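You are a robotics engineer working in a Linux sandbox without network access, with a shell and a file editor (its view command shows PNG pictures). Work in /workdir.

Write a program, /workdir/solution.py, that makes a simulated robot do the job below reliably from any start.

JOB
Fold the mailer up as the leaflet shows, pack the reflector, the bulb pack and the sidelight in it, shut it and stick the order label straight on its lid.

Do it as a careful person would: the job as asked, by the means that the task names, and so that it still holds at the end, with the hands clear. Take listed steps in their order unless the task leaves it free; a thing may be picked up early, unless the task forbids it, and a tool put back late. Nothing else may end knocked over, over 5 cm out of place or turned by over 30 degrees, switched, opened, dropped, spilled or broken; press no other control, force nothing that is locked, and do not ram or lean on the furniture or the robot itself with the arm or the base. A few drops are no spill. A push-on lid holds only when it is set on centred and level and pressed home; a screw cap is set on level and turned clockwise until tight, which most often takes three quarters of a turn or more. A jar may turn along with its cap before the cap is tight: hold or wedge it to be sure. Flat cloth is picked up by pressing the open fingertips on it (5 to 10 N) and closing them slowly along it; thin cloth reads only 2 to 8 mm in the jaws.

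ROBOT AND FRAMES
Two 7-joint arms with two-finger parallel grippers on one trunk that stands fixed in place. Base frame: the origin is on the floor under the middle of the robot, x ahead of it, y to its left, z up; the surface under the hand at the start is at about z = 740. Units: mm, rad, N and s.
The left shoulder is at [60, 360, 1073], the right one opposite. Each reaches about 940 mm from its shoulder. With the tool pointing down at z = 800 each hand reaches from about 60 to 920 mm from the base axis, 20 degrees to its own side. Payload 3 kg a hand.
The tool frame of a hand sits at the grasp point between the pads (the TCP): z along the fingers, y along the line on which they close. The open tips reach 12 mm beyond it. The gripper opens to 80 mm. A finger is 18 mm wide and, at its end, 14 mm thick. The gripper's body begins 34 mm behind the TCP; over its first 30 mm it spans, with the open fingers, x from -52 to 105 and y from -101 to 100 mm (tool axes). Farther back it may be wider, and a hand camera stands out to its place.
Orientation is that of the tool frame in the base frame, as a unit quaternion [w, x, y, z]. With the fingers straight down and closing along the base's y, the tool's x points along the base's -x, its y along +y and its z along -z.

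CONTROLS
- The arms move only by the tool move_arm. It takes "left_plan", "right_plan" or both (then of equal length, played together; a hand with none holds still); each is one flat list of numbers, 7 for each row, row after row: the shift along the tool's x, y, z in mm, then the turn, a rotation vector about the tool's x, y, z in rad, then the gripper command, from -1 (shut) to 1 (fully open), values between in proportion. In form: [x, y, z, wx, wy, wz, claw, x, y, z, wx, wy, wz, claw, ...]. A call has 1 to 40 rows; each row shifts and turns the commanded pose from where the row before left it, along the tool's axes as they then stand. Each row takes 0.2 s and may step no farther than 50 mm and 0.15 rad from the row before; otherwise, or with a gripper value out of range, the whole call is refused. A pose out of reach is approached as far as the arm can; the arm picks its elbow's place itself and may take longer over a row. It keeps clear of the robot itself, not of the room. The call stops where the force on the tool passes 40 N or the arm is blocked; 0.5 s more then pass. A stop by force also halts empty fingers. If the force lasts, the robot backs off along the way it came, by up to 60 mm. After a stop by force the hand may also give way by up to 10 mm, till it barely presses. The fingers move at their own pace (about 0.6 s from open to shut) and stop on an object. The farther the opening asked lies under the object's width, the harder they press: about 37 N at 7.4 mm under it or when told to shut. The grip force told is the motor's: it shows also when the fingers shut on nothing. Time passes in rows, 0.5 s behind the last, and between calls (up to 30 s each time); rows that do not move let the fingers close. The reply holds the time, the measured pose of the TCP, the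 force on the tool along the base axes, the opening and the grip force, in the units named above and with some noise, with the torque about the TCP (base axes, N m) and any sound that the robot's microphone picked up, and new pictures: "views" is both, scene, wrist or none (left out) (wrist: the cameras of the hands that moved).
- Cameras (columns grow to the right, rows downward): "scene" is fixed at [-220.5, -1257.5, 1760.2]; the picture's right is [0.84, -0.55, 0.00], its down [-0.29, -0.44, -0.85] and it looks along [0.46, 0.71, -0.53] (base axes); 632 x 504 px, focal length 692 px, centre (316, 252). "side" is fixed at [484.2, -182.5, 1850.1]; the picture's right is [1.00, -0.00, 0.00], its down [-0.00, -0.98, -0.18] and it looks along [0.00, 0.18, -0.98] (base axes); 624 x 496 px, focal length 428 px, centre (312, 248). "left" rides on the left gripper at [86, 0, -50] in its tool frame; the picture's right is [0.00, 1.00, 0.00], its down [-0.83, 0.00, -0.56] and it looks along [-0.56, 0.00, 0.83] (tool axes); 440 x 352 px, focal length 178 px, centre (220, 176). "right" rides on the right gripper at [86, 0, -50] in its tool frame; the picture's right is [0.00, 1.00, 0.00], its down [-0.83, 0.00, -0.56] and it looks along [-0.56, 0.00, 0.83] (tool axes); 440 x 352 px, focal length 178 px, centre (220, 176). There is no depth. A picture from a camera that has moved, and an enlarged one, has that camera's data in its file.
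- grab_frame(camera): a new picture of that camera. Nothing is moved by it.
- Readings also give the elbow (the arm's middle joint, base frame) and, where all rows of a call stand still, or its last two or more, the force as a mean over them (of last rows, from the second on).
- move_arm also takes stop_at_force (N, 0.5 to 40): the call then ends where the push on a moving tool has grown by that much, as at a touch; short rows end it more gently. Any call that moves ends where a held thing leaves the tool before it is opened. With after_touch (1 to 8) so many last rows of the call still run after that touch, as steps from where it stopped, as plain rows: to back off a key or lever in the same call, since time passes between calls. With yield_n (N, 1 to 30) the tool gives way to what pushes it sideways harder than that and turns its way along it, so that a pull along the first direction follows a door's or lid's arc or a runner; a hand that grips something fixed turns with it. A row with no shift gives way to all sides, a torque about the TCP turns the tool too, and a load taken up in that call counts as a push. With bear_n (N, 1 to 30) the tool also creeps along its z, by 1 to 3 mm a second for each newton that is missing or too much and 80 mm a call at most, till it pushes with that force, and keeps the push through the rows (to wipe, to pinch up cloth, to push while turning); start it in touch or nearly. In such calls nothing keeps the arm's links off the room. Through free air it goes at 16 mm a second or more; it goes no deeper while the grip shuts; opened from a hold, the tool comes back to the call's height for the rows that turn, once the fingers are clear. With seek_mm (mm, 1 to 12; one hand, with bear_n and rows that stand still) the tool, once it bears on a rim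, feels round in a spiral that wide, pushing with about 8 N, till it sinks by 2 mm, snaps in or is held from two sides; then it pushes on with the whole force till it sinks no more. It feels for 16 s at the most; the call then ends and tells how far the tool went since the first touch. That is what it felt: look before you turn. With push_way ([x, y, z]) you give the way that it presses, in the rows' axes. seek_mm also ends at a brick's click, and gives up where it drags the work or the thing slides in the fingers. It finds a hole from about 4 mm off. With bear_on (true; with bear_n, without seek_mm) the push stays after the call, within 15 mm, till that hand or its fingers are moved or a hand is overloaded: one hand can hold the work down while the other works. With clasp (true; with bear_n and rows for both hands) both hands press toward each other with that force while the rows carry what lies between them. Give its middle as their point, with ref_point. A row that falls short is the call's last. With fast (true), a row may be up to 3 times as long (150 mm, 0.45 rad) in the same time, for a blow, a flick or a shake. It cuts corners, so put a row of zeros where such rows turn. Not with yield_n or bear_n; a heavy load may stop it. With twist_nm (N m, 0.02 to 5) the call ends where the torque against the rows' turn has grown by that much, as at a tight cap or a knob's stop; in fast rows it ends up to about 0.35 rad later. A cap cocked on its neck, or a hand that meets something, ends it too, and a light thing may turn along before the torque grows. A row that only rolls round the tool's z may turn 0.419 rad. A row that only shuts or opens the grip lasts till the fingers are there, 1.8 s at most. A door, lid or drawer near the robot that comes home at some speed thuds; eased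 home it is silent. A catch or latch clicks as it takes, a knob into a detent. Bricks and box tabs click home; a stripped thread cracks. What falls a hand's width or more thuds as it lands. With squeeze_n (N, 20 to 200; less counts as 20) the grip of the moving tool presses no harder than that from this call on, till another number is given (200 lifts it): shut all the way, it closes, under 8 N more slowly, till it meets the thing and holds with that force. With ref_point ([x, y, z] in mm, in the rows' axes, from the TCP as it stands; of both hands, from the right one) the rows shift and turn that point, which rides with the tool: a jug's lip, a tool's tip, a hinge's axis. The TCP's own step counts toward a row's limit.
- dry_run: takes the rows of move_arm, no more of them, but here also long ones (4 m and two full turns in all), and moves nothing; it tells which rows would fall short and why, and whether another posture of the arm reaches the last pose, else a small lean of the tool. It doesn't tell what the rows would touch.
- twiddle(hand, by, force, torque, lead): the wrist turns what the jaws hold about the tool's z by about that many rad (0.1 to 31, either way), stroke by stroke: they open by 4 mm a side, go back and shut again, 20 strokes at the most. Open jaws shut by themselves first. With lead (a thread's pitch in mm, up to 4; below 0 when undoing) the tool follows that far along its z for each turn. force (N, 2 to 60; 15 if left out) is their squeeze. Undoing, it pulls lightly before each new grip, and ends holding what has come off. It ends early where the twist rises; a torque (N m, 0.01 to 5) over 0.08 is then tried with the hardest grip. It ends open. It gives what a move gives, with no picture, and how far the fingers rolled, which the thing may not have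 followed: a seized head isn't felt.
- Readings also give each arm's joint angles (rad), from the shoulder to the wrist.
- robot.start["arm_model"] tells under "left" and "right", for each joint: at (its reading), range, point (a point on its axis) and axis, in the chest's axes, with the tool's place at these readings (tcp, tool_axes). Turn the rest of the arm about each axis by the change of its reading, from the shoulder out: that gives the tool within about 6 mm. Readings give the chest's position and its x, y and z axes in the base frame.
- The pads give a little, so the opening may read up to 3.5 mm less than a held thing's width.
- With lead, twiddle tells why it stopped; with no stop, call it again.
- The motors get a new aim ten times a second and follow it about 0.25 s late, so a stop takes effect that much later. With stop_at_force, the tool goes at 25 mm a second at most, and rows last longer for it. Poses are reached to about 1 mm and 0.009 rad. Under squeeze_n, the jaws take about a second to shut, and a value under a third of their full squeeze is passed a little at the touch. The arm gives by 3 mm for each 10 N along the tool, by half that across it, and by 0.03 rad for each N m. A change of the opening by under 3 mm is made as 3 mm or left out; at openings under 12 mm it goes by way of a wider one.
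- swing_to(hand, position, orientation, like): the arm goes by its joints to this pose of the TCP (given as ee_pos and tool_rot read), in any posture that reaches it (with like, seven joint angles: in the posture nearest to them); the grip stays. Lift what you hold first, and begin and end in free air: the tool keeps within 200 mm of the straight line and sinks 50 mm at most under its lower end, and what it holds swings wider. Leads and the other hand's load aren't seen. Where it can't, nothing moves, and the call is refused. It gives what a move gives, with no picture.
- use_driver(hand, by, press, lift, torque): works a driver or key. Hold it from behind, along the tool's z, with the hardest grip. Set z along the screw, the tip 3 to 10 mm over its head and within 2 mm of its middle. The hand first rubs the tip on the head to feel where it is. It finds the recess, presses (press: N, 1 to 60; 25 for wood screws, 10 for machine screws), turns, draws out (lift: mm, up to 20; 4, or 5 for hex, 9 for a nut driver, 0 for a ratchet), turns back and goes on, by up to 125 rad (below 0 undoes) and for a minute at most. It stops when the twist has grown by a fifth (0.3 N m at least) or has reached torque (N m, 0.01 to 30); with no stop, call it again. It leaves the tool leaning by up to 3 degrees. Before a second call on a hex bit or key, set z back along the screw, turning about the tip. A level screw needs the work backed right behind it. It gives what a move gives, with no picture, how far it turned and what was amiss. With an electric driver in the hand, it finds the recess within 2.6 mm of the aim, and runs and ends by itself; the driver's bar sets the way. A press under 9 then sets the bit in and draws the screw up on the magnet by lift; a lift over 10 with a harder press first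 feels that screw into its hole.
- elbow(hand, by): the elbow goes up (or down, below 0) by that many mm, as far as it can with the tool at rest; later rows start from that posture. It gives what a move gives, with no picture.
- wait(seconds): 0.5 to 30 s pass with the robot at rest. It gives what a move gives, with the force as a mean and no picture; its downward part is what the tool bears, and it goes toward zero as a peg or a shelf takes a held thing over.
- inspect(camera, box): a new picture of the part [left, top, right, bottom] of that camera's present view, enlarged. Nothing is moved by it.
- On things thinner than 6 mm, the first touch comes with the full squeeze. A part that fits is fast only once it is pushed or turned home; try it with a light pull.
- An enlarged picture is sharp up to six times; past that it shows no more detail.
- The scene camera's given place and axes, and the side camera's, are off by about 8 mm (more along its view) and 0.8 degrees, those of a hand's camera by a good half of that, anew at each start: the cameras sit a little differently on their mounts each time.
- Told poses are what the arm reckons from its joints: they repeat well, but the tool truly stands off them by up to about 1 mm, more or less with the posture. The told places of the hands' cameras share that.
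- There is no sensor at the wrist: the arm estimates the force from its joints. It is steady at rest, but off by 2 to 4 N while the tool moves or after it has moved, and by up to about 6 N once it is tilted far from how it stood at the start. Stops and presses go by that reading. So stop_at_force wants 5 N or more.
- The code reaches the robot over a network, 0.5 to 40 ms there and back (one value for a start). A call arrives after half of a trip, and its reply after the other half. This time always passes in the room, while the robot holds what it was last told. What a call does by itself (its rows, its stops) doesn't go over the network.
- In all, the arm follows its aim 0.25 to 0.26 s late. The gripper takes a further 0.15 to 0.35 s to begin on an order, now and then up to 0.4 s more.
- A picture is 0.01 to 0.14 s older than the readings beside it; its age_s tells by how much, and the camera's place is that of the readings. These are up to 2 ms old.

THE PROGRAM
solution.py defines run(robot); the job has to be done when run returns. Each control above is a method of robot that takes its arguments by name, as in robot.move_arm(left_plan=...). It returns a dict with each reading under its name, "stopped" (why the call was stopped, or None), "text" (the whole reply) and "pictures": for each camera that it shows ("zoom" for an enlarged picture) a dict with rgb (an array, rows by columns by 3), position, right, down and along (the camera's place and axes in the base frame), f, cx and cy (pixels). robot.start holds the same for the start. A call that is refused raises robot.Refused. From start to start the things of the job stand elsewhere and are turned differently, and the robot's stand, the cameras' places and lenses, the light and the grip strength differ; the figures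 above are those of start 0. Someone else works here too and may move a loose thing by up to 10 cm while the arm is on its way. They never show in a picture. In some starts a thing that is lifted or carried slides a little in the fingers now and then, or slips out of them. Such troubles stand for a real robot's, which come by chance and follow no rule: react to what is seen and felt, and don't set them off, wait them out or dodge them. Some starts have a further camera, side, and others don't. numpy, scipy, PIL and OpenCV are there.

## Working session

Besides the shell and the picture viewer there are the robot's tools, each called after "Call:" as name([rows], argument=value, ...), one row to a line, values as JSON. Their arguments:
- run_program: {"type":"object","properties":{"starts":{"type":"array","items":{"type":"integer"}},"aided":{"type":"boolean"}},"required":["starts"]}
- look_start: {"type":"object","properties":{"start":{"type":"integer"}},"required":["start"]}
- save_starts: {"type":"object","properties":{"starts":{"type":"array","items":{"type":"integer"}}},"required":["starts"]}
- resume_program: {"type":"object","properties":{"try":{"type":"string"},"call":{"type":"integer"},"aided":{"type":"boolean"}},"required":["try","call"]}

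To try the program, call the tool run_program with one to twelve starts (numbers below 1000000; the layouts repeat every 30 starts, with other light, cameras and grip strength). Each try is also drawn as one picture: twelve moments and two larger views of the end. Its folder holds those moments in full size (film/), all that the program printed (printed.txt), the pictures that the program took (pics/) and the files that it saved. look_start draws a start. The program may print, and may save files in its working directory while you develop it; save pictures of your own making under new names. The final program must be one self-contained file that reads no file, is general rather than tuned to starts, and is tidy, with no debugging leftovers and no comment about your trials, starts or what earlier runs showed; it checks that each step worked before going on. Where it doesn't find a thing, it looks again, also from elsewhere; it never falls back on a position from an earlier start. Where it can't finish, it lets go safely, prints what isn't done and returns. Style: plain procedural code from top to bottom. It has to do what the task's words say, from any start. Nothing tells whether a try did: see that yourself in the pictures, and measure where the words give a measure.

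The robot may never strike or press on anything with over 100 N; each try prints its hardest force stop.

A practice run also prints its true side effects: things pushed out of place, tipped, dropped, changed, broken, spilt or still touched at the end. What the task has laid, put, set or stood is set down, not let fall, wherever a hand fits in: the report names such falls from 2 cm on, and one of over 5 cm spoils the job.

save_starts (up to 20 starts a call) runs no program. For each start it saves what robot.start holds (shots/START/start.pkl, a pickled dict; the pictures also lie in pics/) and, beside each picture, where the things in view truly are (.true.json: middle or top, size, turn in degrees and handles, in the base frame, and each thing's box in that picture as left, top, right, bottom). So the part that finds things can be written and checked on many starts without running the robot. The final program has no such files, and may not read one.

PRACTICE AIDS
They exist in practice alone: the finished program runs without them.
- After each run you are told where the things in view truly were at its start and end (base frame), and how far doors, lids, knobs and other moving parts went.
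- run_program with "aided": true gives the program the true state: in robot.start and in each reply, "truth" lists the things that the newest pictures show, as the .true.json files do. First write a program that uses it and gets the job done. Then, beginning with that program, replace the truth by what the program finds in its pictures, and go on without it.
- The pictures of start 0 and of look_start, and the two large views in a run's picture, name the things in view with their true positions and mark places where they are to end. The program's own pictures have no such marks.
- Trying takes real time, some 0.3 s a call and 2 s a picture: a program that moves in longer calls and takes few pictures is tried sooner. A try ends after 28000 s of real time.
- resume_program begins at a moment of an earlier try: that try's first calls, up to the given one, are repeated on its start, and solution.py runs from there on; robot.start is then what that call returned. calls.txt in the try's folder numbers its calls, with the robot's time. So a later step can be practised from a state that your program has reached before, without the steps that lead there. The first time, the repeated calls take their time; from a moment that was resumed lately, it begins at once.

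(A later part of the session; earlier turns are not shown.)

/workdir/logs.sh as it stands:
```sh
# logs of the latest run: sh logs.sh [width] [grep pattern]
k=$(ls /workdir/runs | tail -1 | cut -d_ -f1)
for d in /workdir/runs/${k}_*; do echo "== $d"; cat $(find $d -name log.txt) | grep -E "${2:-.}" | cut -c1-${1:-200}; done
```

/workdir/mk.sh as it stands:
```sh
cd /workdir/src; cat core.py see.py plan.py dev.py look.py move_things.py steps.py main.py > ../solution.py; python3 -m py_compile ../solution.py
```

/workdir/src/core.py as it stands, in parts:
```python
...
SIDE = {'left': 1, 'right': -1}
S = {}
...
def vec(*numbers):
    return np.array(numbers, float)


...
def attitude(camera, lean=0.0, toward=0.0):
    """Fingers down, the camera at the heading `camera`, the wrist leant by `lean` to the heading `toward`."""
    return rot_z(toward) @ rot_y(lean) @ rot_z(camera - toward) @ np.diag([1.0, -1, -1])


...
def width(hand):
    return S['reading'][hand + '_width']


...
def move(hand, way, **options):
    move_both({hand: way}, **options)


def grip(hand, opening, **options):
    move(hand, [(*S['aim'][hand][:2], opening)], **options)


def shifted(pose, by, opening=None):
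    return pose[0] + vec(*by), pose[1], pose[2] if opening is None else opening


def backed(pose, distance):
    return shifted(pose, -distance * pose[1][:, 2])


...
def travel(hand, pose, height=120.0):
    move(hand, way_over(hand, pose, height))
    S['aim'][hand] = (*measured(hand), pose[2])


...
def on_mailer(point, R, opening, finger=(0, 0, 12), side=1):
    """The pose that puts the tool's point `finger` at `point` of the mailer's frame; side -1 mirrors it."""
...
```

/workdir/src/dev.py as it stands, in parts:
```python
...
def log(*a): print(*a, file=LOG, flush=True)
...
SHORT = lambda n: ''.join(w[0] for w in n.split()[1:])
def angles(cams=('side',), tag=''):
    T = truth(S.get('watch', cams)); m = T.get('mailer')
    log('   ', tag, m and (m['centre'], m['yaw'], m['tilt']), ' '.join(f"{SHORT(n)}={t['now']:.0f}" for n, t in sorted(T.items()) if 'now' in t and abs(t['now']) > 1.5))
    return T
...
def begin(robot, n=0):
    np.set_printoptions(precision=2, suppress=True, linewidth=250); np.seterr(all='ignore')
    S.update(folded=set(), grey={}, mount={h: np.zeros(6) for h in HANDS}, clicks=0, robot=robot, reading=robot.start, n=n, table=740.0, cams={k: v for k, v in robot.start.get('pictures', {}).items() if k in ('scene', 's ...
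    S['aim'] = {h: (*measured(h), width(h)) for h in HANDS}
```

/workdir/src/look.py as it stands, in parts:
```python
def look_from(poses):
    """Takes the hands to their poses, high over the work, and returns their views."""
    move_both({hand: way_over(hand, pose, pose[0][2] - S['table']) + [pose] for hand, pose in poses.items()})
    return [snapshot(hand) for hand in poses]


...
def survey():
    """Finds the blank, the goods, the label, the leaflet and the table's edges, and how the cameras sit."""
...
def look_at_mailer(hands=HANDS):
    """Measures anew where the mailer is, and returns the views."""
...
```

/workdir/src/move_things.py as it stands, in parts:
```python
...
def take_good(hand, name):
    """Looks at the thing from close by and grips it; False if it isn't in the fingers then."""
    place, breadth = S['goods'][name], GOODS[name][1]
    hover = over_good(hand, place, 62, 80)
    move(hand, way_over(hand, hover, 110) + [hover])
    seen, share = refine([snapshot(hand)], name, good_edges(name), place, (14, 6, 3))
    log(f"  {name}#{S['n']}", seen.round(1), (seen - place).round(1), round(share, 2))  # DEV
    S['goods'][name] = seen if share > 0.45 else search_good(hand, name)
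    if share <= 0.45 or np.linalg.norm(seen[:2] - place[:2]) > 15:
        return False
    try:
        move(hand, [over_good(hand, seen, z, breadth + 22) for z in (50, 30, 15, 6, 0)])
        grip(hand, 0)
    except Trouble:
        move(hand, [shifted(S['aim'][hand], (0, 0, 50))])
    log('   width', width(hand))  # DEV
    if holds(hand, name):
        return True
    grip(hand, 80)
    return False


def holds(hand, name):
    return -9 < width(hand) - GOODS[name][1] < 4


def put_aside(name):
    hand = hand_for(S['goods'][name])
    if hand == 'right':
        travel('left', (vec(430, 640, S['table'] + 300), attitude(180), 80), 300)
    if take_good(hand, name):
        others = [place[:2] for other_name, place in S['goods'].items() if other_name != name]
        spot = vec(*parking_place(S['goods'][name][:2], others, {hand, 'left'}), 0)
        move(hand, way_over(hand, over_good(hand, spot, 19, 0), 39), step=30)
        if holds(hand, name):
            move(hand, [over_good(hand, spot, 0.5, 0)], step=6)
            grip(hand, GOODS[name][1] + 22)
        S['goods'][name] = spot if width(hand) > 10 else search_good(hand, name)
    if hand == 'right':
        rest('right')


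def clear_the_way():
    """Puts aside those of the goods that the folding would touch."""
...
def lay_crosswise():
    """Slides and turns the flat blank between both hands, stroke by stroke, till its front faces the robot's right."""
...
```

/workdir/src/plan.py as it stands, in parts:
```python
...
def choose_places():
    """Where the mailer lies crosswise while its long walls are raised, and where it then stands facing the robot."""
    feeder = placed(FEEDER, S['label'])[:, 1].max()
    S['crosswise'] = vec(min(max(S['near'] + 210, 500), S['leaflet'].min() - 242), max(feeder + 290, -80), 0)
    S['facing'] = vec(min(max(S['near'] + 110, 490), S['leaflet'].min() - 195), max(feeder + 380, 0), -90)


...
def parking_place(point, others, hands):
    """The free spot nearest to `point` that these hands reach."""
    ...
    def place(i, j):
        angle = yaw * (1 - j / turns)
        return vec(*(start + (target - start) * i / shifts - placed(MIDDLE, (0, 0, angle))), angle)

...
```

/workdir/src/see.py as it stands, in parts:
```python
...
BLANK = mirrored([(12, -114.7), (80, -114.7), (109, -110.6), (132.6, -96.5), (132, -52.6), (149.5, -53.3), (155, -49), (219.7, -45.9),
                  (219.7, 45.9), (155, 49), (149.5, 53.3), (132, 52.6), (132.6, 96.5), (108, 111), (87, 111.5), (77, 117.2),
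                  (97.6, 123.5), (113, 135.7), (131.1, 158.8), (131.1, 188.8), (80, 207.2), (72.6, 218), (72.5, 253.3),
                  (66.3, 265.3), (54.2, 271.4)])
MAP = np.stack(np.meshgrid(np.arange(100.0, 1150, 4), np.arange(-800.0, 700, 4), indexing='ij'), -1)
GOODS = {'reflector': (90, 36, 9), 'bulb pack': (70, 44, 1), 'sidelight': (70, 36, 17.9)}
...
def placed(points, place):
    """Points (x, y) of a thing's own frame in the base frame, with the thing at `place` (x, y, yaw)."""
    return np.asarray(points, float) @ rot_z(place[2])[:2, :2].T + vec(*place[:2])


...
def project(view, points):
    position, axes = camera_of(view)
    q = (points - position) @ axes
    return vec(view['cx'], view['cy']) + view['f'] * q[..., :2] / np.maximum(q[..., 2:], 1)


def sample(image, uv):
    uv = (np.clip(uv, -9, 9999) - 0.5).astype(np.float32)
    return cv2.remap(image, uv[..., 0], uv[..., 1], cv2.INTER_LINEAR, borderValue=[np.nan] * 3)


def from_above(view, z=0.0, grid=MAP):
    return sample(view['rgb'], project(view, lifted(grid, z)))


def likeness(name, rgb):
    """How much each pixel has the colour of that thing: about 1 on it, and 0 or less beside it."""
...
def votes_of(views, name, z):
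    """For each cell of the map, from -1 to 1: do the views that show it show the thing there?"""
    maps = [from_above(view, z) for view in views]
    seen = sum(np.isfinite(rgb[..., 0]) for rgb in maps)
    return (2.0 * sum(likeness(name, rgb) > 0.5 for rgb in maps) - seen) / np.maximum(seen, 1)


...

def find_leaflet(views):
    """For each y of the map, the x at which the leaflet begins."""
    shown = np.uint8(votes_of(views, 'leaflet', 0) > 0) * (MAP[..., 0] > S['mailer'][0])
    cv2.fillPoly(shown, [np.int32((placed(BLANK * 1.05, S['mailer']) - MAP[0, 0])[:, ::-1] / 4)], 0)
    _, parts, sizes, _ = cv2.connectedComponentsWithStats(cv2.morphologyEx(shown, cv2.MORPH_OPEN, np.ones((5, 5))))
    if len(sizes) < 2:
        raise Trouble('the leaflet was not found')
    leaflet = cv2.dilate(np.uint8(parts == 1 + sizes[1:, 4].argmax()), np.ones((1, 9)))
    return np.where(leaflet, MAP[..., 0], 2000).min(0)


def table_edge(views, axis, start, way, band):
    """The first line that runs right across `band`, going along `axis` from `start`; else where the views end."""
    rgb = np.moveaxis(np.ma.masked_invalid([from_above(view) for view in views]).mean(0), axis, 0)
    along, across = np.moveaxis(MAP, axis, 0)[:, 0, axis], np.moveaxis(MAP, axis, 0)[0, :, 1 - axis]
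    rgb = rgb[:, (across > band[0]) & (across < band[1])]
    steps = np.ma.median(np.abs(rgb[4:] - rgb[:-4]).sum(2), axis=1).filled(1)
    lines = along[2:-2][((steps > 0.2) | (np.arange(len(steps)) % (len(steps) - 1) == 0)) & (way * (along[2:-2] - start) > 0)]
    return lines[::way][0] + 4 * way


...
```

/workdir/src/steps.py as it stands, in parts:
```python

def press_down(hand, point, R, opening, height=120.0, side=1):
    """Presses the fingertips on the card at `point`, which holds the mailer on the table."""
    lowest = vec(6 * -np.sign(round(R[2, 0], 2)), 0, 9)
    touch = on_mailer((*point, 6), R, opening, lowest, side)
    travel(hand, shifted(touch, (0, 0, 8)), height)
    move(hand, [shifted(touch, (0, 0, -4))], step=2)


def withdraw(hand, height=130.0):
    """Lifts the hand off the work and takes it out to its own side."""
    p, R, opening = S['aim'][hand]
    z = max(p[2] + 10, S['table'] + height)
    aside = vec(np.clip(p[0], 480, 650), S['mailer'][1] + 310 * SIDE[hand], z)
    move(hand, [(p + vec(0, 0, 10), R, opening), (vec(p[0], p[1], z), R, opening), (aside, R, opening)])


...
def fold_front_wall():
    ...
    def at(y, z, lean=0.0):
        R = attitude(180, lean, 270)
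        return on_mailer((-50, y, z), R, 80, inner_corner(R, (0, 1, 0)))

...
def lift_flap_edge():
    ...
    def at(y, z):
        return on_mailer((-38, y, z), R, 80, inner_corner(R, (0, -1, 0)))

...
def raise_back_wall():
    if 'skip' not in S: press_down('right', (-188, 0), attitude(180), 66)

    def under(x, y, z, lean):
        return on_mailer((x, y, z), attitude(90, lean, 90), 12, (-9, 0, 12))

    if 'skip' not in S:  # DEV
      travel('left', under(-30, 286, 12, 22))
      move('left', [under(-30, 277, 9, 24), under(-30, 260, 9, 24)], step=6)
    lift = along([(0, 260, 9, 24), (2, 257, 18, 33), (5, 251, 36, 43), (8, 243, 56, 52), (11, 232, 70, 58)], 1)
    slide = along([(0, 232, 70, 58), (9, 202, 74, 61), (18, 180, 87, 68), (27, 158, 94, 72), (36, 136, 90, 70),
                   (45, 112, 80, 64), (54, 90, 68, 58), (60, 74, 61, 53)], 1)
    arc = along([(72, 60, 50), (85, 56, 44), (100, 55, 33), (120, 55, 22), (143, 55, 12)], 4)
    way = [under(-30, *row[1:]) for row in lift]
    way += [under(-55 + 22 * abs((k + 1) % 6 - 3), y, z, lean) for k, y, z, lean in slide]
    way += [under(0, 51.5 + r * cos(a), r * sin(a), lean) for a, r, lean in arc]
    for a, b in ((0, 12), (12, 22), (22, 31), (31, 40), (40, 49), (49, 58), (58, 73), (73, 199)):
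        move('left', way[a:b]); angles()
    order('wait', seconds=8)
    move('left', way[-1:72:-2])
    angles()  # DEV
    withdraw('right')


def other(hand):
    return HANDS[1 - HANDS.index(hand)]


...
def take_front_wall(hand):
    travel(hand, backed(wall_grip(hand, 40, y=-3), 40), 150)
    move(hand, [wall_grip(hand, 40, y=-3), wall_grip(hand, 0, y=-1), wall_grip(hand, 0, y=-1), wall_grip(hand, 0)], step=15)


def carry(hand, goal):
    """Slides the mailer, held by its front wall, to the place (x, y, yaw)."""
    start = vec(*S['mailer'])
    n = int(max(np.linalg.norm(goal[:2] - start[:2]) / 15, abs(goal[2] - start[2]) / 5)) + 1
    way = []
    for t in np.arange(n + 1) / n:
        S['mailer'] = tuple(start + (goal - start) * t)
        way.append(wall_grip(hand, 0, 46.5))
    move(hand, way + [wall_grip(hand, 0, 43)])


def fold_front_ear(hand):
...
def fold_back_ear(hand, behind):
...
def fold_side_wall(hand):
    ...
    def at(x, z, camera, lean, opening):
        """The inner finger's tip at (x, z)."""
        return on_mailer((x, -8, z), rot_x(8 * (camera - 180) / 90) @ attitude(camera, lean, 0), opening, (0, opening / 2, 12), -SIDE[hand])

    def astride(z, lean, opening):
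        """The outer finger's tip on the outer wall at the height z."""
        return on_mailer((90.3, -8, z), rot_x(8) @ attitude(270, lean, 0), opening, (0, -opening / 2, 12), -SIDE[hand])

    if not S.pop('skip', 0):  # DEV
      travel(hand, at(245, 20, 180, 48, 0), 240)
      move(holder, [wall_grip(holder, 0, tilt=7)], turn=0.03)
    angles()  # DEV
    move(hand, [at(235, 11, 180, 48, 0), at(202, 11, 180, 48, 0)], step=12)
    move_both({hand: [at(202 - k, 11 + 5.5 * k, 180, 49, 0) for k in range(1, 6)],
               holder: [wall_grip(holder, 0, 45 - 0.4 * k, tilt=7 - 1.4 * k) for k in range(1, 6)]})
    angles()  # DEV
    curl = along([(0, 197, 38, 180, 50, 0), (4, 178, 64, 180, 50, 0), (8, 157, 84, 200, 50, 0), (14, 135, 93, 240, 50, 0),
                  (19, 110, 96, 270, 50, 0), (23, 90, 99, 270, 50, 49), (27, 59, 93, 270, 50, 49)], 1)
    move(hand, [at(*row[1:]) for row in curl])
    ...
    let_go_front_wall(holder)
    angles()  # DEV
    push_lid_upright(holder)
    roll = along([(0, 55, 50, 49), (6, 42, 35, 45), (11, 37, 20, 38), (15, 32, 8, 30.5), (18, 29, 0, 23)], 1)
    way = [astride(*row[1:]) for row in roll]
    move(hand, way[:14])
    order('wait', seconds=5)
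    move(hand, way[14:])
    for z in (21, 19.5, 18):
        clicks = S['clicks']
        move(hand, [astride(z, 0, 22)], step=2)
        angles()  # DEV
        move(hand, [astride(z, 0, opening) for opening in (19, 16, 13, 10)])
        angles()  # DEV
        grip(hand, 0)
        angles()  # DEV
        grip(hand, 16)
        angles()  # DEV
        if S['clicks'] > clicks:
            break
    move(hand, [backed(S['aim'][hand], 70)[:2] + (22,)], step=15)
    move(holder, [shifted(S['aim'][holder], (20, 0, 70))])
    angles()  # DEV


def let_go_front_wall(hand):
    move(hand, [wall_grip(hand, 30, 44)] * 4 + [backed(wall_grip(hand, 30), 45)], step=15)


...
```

```bash
cd /workdir; python3 - <<'E'
import re
s=open('src/see.py').read()
s=re.sub(r"GOODS = .*\nGOOD_SIDES = .*\n","GOODS = {'reflector': (87.3, 33, 8.3), 'bulb pack': (70.5, 44, 1), 'sidelight': (68.5, 32.7, 16.3)}\nGOOD_SIDES = {'reflector': (10.4, 15), 'bulb pack': (5, 16.5), 'sidelight': (9.8, 14.3)}\n",s)
s=s.replace("""    rgb = np.moveaxis(np.ma.masked_invalid([from_above(view) for view in views]).mean(0), axis, 0)
""","""    rgb = np.ma.masked_invalid([from_above(view) for view in views]).mean(0)
    rgb[under_blank()] = np.ma.masked
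    rgb = np.moveaxis(rgb, axis, 0)
""")
s=s.replace("""    shown = np.uint8(votes_of(views, 'leaflet', 0) > 0) * (MAP[..., 0] > S['mailer'][0])
    cv2.fillPoly(shown, [np.int32((placed(BLANK * 1.05, S['mailer']) - MAP[0, 0])[:, ::-1] / 4)], 0)
""","""    shown = np.uint8((votes_of(views, 'leaflet', 0) > 0) & (MAP[..., 0] > S['mailer'][0]) & ~under_blank())
""")
s=s.replace("def find_leaflet","""def under_blank():
    corners = np.int32((placed(BLANK, S['mailer']) - MAP[0, 0])[:, ::-1] / 4 + 0.5)
    return cv2.dilate(cv2.fillPoly(np.zeros(MAP.shape[:2], np.uint8), [corners], 1), np.ones((5, 5))) > 0


def find_leaflet""")
open('src/see.py','w').write(s)

s=open('src/move_things.py').read()
s=s.replace("breadth + 22","breadth + 25").replace("GOODS[name][1] + 22","GOODS[name][1] + 25").replace("-9 < width(hand) - GOODS[name][1] < 4","abs(width(hand) - GOODS[name][1]) < 6")
s=s.replace("""    if take_good(hand, name):
        others = [place[:2] for other_name, place in S['goods'].items() if other_name != name]
        spot = vec(*parking_place(S['goods'][name][:2], others, {hand, 'left'}), 0)
""","""    others = [place[:2] for other_name, place in S['goods'].items() if other_name != name]
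    spot = vec(*parking_place(S['goods'][name][:2], others, {hand, 'left'}), 0)
    if take_good(hand, name):
""")
open('src/move_things.py','w').write(s)

s=open('src/look.py').read()
s+='''

def is_bare(views, xs, ys, zs, side=1):
    """Is there no card at these points of the mailer's frame?"""
    points = np.array([[on_mailer((x, y, z), np.eye(3), 0, (0, 0, 0), side)[0] for x in xs for y in ys for z in zs]])
    bare = np.any([likeness('card', sample(view['rgb'], project(view, points))) < 0.4 for view in views], 0)
    log('  bare', xs, ys, zs, side, bare.mean().round(2))  # DEV
    return bare.mean() > 0.6
'''
open('src/look.py','w').write(s)

s=open('src/steps.py').read()
s=s.replace("    if 'skip' not in S: press_down(","    press_down(").replace("""    if 'skip' not in S:  # DEV
      travel('left', under(-30, 286, 12, 22))
      move('left',""","""    travel('left', under(-30, 286, 12, 22))
    move('left',""").replace("""    if not S.pop('skip', 0):  # DEV
      travel(hand, at(245, 20, 180, 48, 0), 240)
      move(holder,""","""    travel(hand, at(245, 20, 180, 48, 0), 240)
    move(holder,""")
s=s.replace("""    for a, b in ((0, 12), (12, 22), (22, 31), (31, 40), (40, 49), (49, 58), (58, 73), (73, 199)):
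        move('left', way[a:b]); angles()
""","""    move('left', way[:40])
    angles()  # DEV
    move('left', way[40:])
    angles()  # DEV
""")
a=s.index("    for z in (21, 19.5, 18):"); b=s.index("    move(hand, [backed(S['aim'][hand], 70)")
s=s[:a]+"""    clicks = S['clicks']
    for _ in range(4):
        move(hand, [astride(25.5, 0, 22)], step=2)
        angles()  # DEV
        move(hand, [astride(z, 0, opening) for z, opening in ((25.5, 19), (25.8, 16), (26.1, 13), (26.5, 10))])
        grip(hand, 0)
        angles()  # DEV
        move(hand, [shifted(S['aim'][hand], (0, 0, -8.5))], step=2)
        angles()  # DEV
        grip(hand, 14)
        move(hand, [shifted(S['aim'][hand], (0, -2.5 * SIDE[hand], -1))], step=2)
        angles()  # DEV
        if S['clicks'] > clicks:
            break
"""+s[b:]
s=s.replace("""    move(holder, [shifted(S['aim'][holder], (20, 0, 70))])
    angles()  # DEV
""","""    move(holder, [shifted(S['aim'][holder], (20, 0, 70))])
    withdraw(hand, 250)
    return S['clicks'] > clicks
""")
open('src/steps.py','w').write(s)
E
cat > src/job.py <<'E'


def hold_facing(hand):
    """Takes the mailer by its front wall and, unless it stands there, slides it to the place facing the robot."""
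    take_front_wall(hand)
    if np.abs(S['mailer'] - S['facing']).max() > 8 or abs(S['mailer'][2] + 90) > 3:
        carry(hand, S['facing'])


def front_wall():
    fold_front_wall()
    S['folded'].add('front wall')
    return is_bare(look_at_mailer(), (-60, -30, 30, 60), (-68,), (3,))


def back_wall():
    lift_flap_edge()
    raise_back_wall()
    withdraw('left', 280)
    S['folded'].add('back wall')
    return is_bare(look_at_mailer(), (-50, 0, 50), (150, 190), (3,))


def ears(hand):
    hold_facing(other(hand))
    fold_front_ear(hand)
    fold_back_ear(hand, 14 * (hand == 'left'))
    views = look_from({hand: on_mailer((150, 0, 180), attitude(0), 80, side=-SIDE[hand])})
    let_go_front_wall(other(hand))
    look_at_mailer()
    return all(is_bare(views, (105, 115, 125), (y,), (35, 42), -SIDE[hand]) for y in (-54, 54))


def side_wall(hand):
    hold_facing(other(hand))
    clicked = fold_side_wall(hand)
    S['folded'].add(hand + ' wall')
    return is_bare(look_at_mailer(), (115, 150), (-30, 0, 30), (3,), -SIDE[hand]) and clicked
E
sed -i 's/steps.py main.py/steps.py job.py main.py/' mk.sh
python3 - <<'E'
s=open('/workdir/src/steps.py').read()
s=s.replace("S['mailer'] = tuple(start + (goal - start) * t)","S['mailer'] = start + (goal - start) * t")
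open('/workdir/src/steps.py','w').write(s)
s=open('/workdir/src/dev.py').read()
s=s.replace("def angles(cams=('side',), tag=''):\n","def angles(cams=('side',), tag=''):\n    if not S.get('aided') or S.get('mute'): return\n").replace("S.update(folded=set(),","S.update(aided='truth' in robot.start, folded=set(),")
s=s.replace("log('   ', tag, m and (m['centre'], m['yaw'], m['tilt']),","log(f\"   #{S['n']}\", tag, m and (*[round(x) for x in m['centre'][:2]], round(m['yaw']), m['tilt']),")
s+='''

def save(tag):
    log(f"SAVE {tag} n={S['n']}", repr({k: (np.round(v, 2).tolist() if isinstance(v, np.ndarray) else v) for k, v in S.items() if k in ('mailer', 'folded')}))
    import pickle
    pickle.dump({k: v for k, v in S.items() if k not in ('robot', 'reading', 'cams')}, open(f"state_{S['n']}.pkl", 'wb'))
'''
open('/workdir/src/dev.py','w').write(s)
E
cat > src/main.py <<'E'


def run(robot):
    begin(robot); S['quiet'] = 1
    try:
        survey(); choose_places(); log(S['crosswise'], S['facing'])
        clear_the_way(); lay_crosswise(); save('crosswise')
        for name, stage, *args in (('front', front_wall), ('back', back_wall), ('ears r', ears, 'right'), ('ears l', ears, 'left'), ('side l', side_wall, 'left'), ('side r', side_wall, 'right')):
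            ok = stage(*args); log(name, ok); angles(); save(name)
            if not ok: break
    except Trouble as e:
        log('TROUBLE', e); print(e)
E
sh mk.sh
```

```text
(no output)
```

Call:
run_program(starts=[5,9], aided=true)

```text
start 5: the program ran to its end; ended at 31 s after 22 calls; force stops 0; side effects: none; picture: runs/050_start5/film.png
truly, at the start (base frame, mm): mailer middle [736.0, -32.0, 741.0], turned 77.0 degrees; reflector middle [559.0, 216.0, 748.0], turned -66.0 degrees; mailer inside top [732.0, -31.0, 743.0], turned 77.0 degrees; bulb pack middle [654.0, 229.0, 748.0], turned -29.0 degrees; sidelight middle [648.0, 339.0, 748.0], turned -18.0 degrees; order label middle [519.0, -300.0, 816.0], turned -99.0 degrees; label feeder middle [573.0, -308.0, 777.0], turned -99.0 degrees; mailer left back ear middle [632.0, -119.0, 741.0], turned to 0.0 degrees (shut 90.0, open 0.0); mailer left lid wing middle [553.0, -93.0, 741.0], turned to 0.0 degrees (shut 90.0, open 0.0); mailer left inner wall middle [694.0, -216.0, 741.0], turned to -0.0 degrees (shut 90.0, open 0.0); mailer left wall top middle [701.0, -183.0, 741.0], turned to -0.0 degrees (shut 90.0, open 0.0); mailer left outer wall middle [709.0, -149.0, 741.0], turned to -0.0 degrees (shut 90.0, open 0.0); mailer lid middle [576.0, 5.0, 741.0], turned to -0.0 degrees (shut 90.0, open 0.0); mailer back wall middle [655.0, -13.0, 741.0], turned to -0.0 degrees (shut 90.0, open 0.0); mailer left front ear middle [791.0, -155.0, 741.0], turned to -0.0 degrees (shut 90.0, open 0.0); mailer tuck flap middle [500.0, 22.0, 741.0], turned to -0.0 degrees (shut 90.0, open 0.0)
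truly, at the end (base frame, mm): mailer middle [736.0, -32.0, 741.0], turned 77.0 degrees; reflector middle [559.0, 216.0, 748.0], turned -66.0 degrees; mailer inside top [732.0, -31.0, 743.0], turned 77.0 degrees; bulb pack middle [654.0, 229.0, 748.0], turned -29.0 degrees; sidelight middle [722.0, 555.0, 748.0], turned -1.0 degrees; order label middle [519.0, -300.0, 816.0], turned -99.0 degrees; label feeder middle [573.0, -308.0, 777.0], turned -99.0 degrees; mailer left lid wing middle [553.0, -93.0, 741.0], turned to 0.0 degrees (shut 90.0, open 0.0); mailer left back ear middle [632.0, -119.0, 741.0], turned to 0.0 degrees (shut 90.0, open 0.0); mailer tuck flap middle [500.0, 22.0, 741.0], turned to -0.0 degrees (shut 90.0, open 0.0); mailer right inner wall middle [778.0, 152.0, 741.0], turned to -0.0 degrees (shut 90.0, open 0.0); mailer lid middle [576.0, 5.0, 741.0], turned to -0.0 degrees (shut 90.0, open 0.0); mailer left inner wall middle [694.0, -216.0, 741.0], turned to -0.0 degrees (shut 90.0, open 0.0); mailer left wall top middle [701.0, -183.0, 741.0], turned to -0.0 degrees (shut 90.0, open 0.0); mailer right wall top middle [770.0, 119.0, 741.0], turned to -0.0 degrees (shut 90.0, open 0.0); mailer left outer wall middle [709.0, -149.0, 741.0], turned to -0.0 degrees (shut 90.0, open 0.0)
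truly, parts that move: mailer left back ear turns from 90 (shut) to 0 (open) degrees: 0 at the start, 0 to 0 on the way, 0 at the end; mailer left lid wing turns from 90 (shut) to 0 (open) degrees: 0 at the start, 0 to 0 on the way, 0 at the end; mailer left inner wall turns from 90 (shut) to 0 (open) degrees: -0 at the start, -0 to -0 on the way, -0 at the end; mailer left wall top turns from 90 (shut) to 0 (open) degrees: -0 at the start, -0 to -0 on the way, -0 at the end; mailer left outer wall turns from 90 (shut) to 0 (open) degrees: -0 at the start, -0 to -0 on the way, -0 at the end; mailer lid turns from 90 (shut) to 0 (open) degrees: -0 at the start, -0 to -0 on the way, -0 at the end; mailer back wall turns from 90 (shut) to 0 (open) degrees: -0 at the start, -0 to -0 on the way, -0 at the end; mailer left front ear turns from 90 (shut) to 0 (open) degrees: -0 at the start, -0 to -0 on the way, -0 at the end
there is no free spot to put the goods aside

start 9: the program ran to its end; ended at 79 s after 48 calls; force stops 0; side effects: none; picture: runs/050_start9/film.png
truly, at the start (base frame, mm): mailer middle [402.0, -63.0, 741.0], turned -112.0 degrees; reflector middle [281.0, 283.0, 748.0], turned -68.0 degrees; mailer inside top [406.0, -64.0, 743.0], turned -112.0 degrees; bulb pack middle [515.0, 328.0, 748.0], turned -128.0 degrees; sidelight middle [400.0, 285.0, 748.0], turned 153.0 degrees; order label middle [424.0, -430.0, 816.0], turned -84.0 degrees; mailer lid middle [554.0, -126.0, 741.0], turned to -0.0 degrees (shut 90.0, open 0.0); mailer back wall middle [479.0, -95.0, 741.0], turned to -0.0 degrees (shut 90.0, open 0.0); mailer right lid wing middle [516.0, -218.0, 741.0], turned to 0.0 degrees (shut 90.0, open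 0.0); mailer right back ear middle [436.0, -193.0, 741.0], turned to 0.0 degrees (shut 90.0, open 0.0); mailer tuck flap middle [626.0, -155.0, 741.0], turned to -0.0 degrees (shut 90.0, open 0.0); mailer left lid wing middle [592.0, -33.0, 741.0], turned to 0.0 degrees (shut 90.0, open 0.0); mailer left back ear middle [518.0, 5.0, 741.0], turned to 0.0 degrees (shut 90.0, open 0.0); mailer right outer wall middle [356.0, -174.0, 741.0], turned to -0.0 degrees (shut 90.0, open 0.0); mailer right wall top middle [343.0, -206.0, 741.0], turned to -0.0 degrees (shut 90.0, open 0.0); mailer left inner wall middle [474.0, 112.0, 741.0], turned to -0.0 degrees (shut 90.0, open 0.0)
truly, at the end (base frame, mm): mailer middle [402.0, -63.0, 741.0], turned -112.0 degrees; reflector middle [584.0, 451.0, 748.0], turned 180.0 degrees; mailer inside top [406.0, -64.0, 743.0], turned -112.0 degrees; bulb pack middle [584.0, 330.0, 748.0], turned 180.0 degrees; sidelight middle [463.0, 435.0, 748.0], turned 179.0 degrees; order label middle [424.0, -430.0, 816.0], turned -84.0 degrees; mailer left front ear middle [367.0, 68.0, 741.0], turned to -0.0 degrees (shut 90.0, open 0.0); mailer right wall top middle [343.0, -206.0, 741.0], turned to -0.0 degrees (shut 90.0, open 0.0); mailer right inner wall middle [330.0, -238.0, 741.0], turned to -0.0 degrees (shut 90.0, open 0.0); mailer right outer wall middle [356.0, -174.0, 741.0], turned to -0.0 degrees (shut 90.0, open 0.0); mailer left outer wall middle [448.0, 48.0, 741.0], turned to -0.0 degrees (shut 90.0, open 0.0); mailer right back ear middle [436.0, -193.0, 741.0], turned to 0.0 degrees (shut 90.0, open 0.0); mailer left wall top middle [461.0, 80.0, 741.0], turned to -0.0 degrees (shut 90.0, open 0.0); mailer left inner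 wall middle [474.0, 112.0, 741.0], turned to -0.0 degrees (shut 90.0, open 0.0); mailer front wall middle [325.0, -31.0, 741.0], turned to 0.0 degrees (shut 90.0, open 0.0); mailer right front ear middle [286.0, -131.0, 741.0], turned to -0.0 degrees (shut 90.0, open 0.0)
truly, parts that move: mailer lid turns from 90 (shut) to 0 (open) degrees: -0 at the start, -0 to -0 on the way, -0 at the end; mailer back wall turns from 90 (shut) to 0 (open) degrees: -0 at the start, -0 to -0 on the way, -0 at the end; mailer right lid wing turns from 90 (shut) to 0 (open) degrees: 0 at the start, 0 to 0 on the way, 0 at the end; mailer right back ear turns from 90 (shut) to 0 (open) degrees: 0 at the start, 0 to 0 on the way, 0 at the end; mailer tuck flap turns from 90 (shut) to 0 (open) degrees: -0 at the start, -0 to -0 on the way, -0 at the end; mailer left lid wing turns from 90 (shut) to 0 (open) degrees: 0 at the start, 0 to 0 on the way, 0 at the end; mailer left back ear turns from 90 (shut) to 0 (open) degrees: 0 at the start, 0 to 0 on the way, 0 at the end; mailer right outer wall turns from 90 (shut) to 0 (open) degrees: -0 at the start, -0 to -0 on the way, -0 at the end
there is no room to turn the blank
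```

```bash
cd /workdir; sh logs.sh 150
```

```text
== /workdir/runs/050_start5
blank [740. -28.  76.] 0.8924905
[736.31 -31.77  77.01] {'left': array([ 3.34,  1.39, -2.46,  0.24, -0.73,  0.12]), 'right': array([ 3.26, -2.27,  4.85,  0.83, -0.12, -0.36])} near 65
[758.    56.11   0.  ] [762.   146.11 -90.  ]
  sidelight#17 [647.4 340.  -17.6] [-0.6 -0.  -7.6] 1.0
   width 30.4
TROUBLE there is no free spot to put the goods aside
== /workdir/runs/050_start9
blank [ 400.  -68. -112.] 0.88940847
[ 402.16  -63.72 -112.24] {'left': array([ 1.81, -2.94,  4.85,  0.44, -0.09,  0.11]), 'right': array([  0.44,   2.71, -11.51,   0.07,  -1.04,  -0.01])
[466.   -68.04   0.  ] [502.    21.96 -90.  ]
  bulb pack#17 [514.2 326.8  51.8] [-1.8 -1.2  1.8] 1.0
   width 42.0
  sidelight#24 [399.6 285.9 -26.9] [-0.4 -2.1  3.1] 1.0
   width 29.8
  reflector#32 [282.3 281.3 -67.5] [ 2.3 -2.7  2.5] 1.0
   width 32.8
  reflector#40 [463.5 285.1   0. ] [1.5 0.1 0. ] 0.99
   width 34.0
  look#48 [ 402.4  -63.4 -112.3] moved [ 0.2  0.3 -0. ] 0.93
TROUBLE there is no room to turn the blank
```

```bash
cd /workdir && ls && wc -l src/*.py && cat mk.sh logs.sh && ls runs | tail -8
```

```text
__pycache__
geo.py
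last.sh
lib0.py
lib1.py
logs.sh
mk.sh
mock.py
mont.py
pics
rect.py
runs
shots
solution.py
src
start0
tmp
  181 src/core.py
   50 src/dev.py
   38 src/job.py
   78 src/look.py
   12 src/main.py
  107 src/move_things.py
  114 src/plan.py
  210 src/see.py
  346 src/steps.py
 1136 total
cd /workdir/src; cat core.py see.py plan.py dev.py look.py move_things.py steps.py job.py main.py > ../solution.py; python3 -m py_compile ../solution.py
# logs of the latest run: sh logs.sh [width] [grep pattern]
k=$(ls /workdir/runs | tail -1 | cut -d_ -f1)
for d in /workdir/runs/${k}_*; do echo "== $d"; cat $(find $d -name log.txt) | grep -E "${2:-.}" | cut -c1-${1:-200}; done
048_start3
048_start5
048_start9
049_start13
049_start5
049_start9
050_start5
050_start9
```

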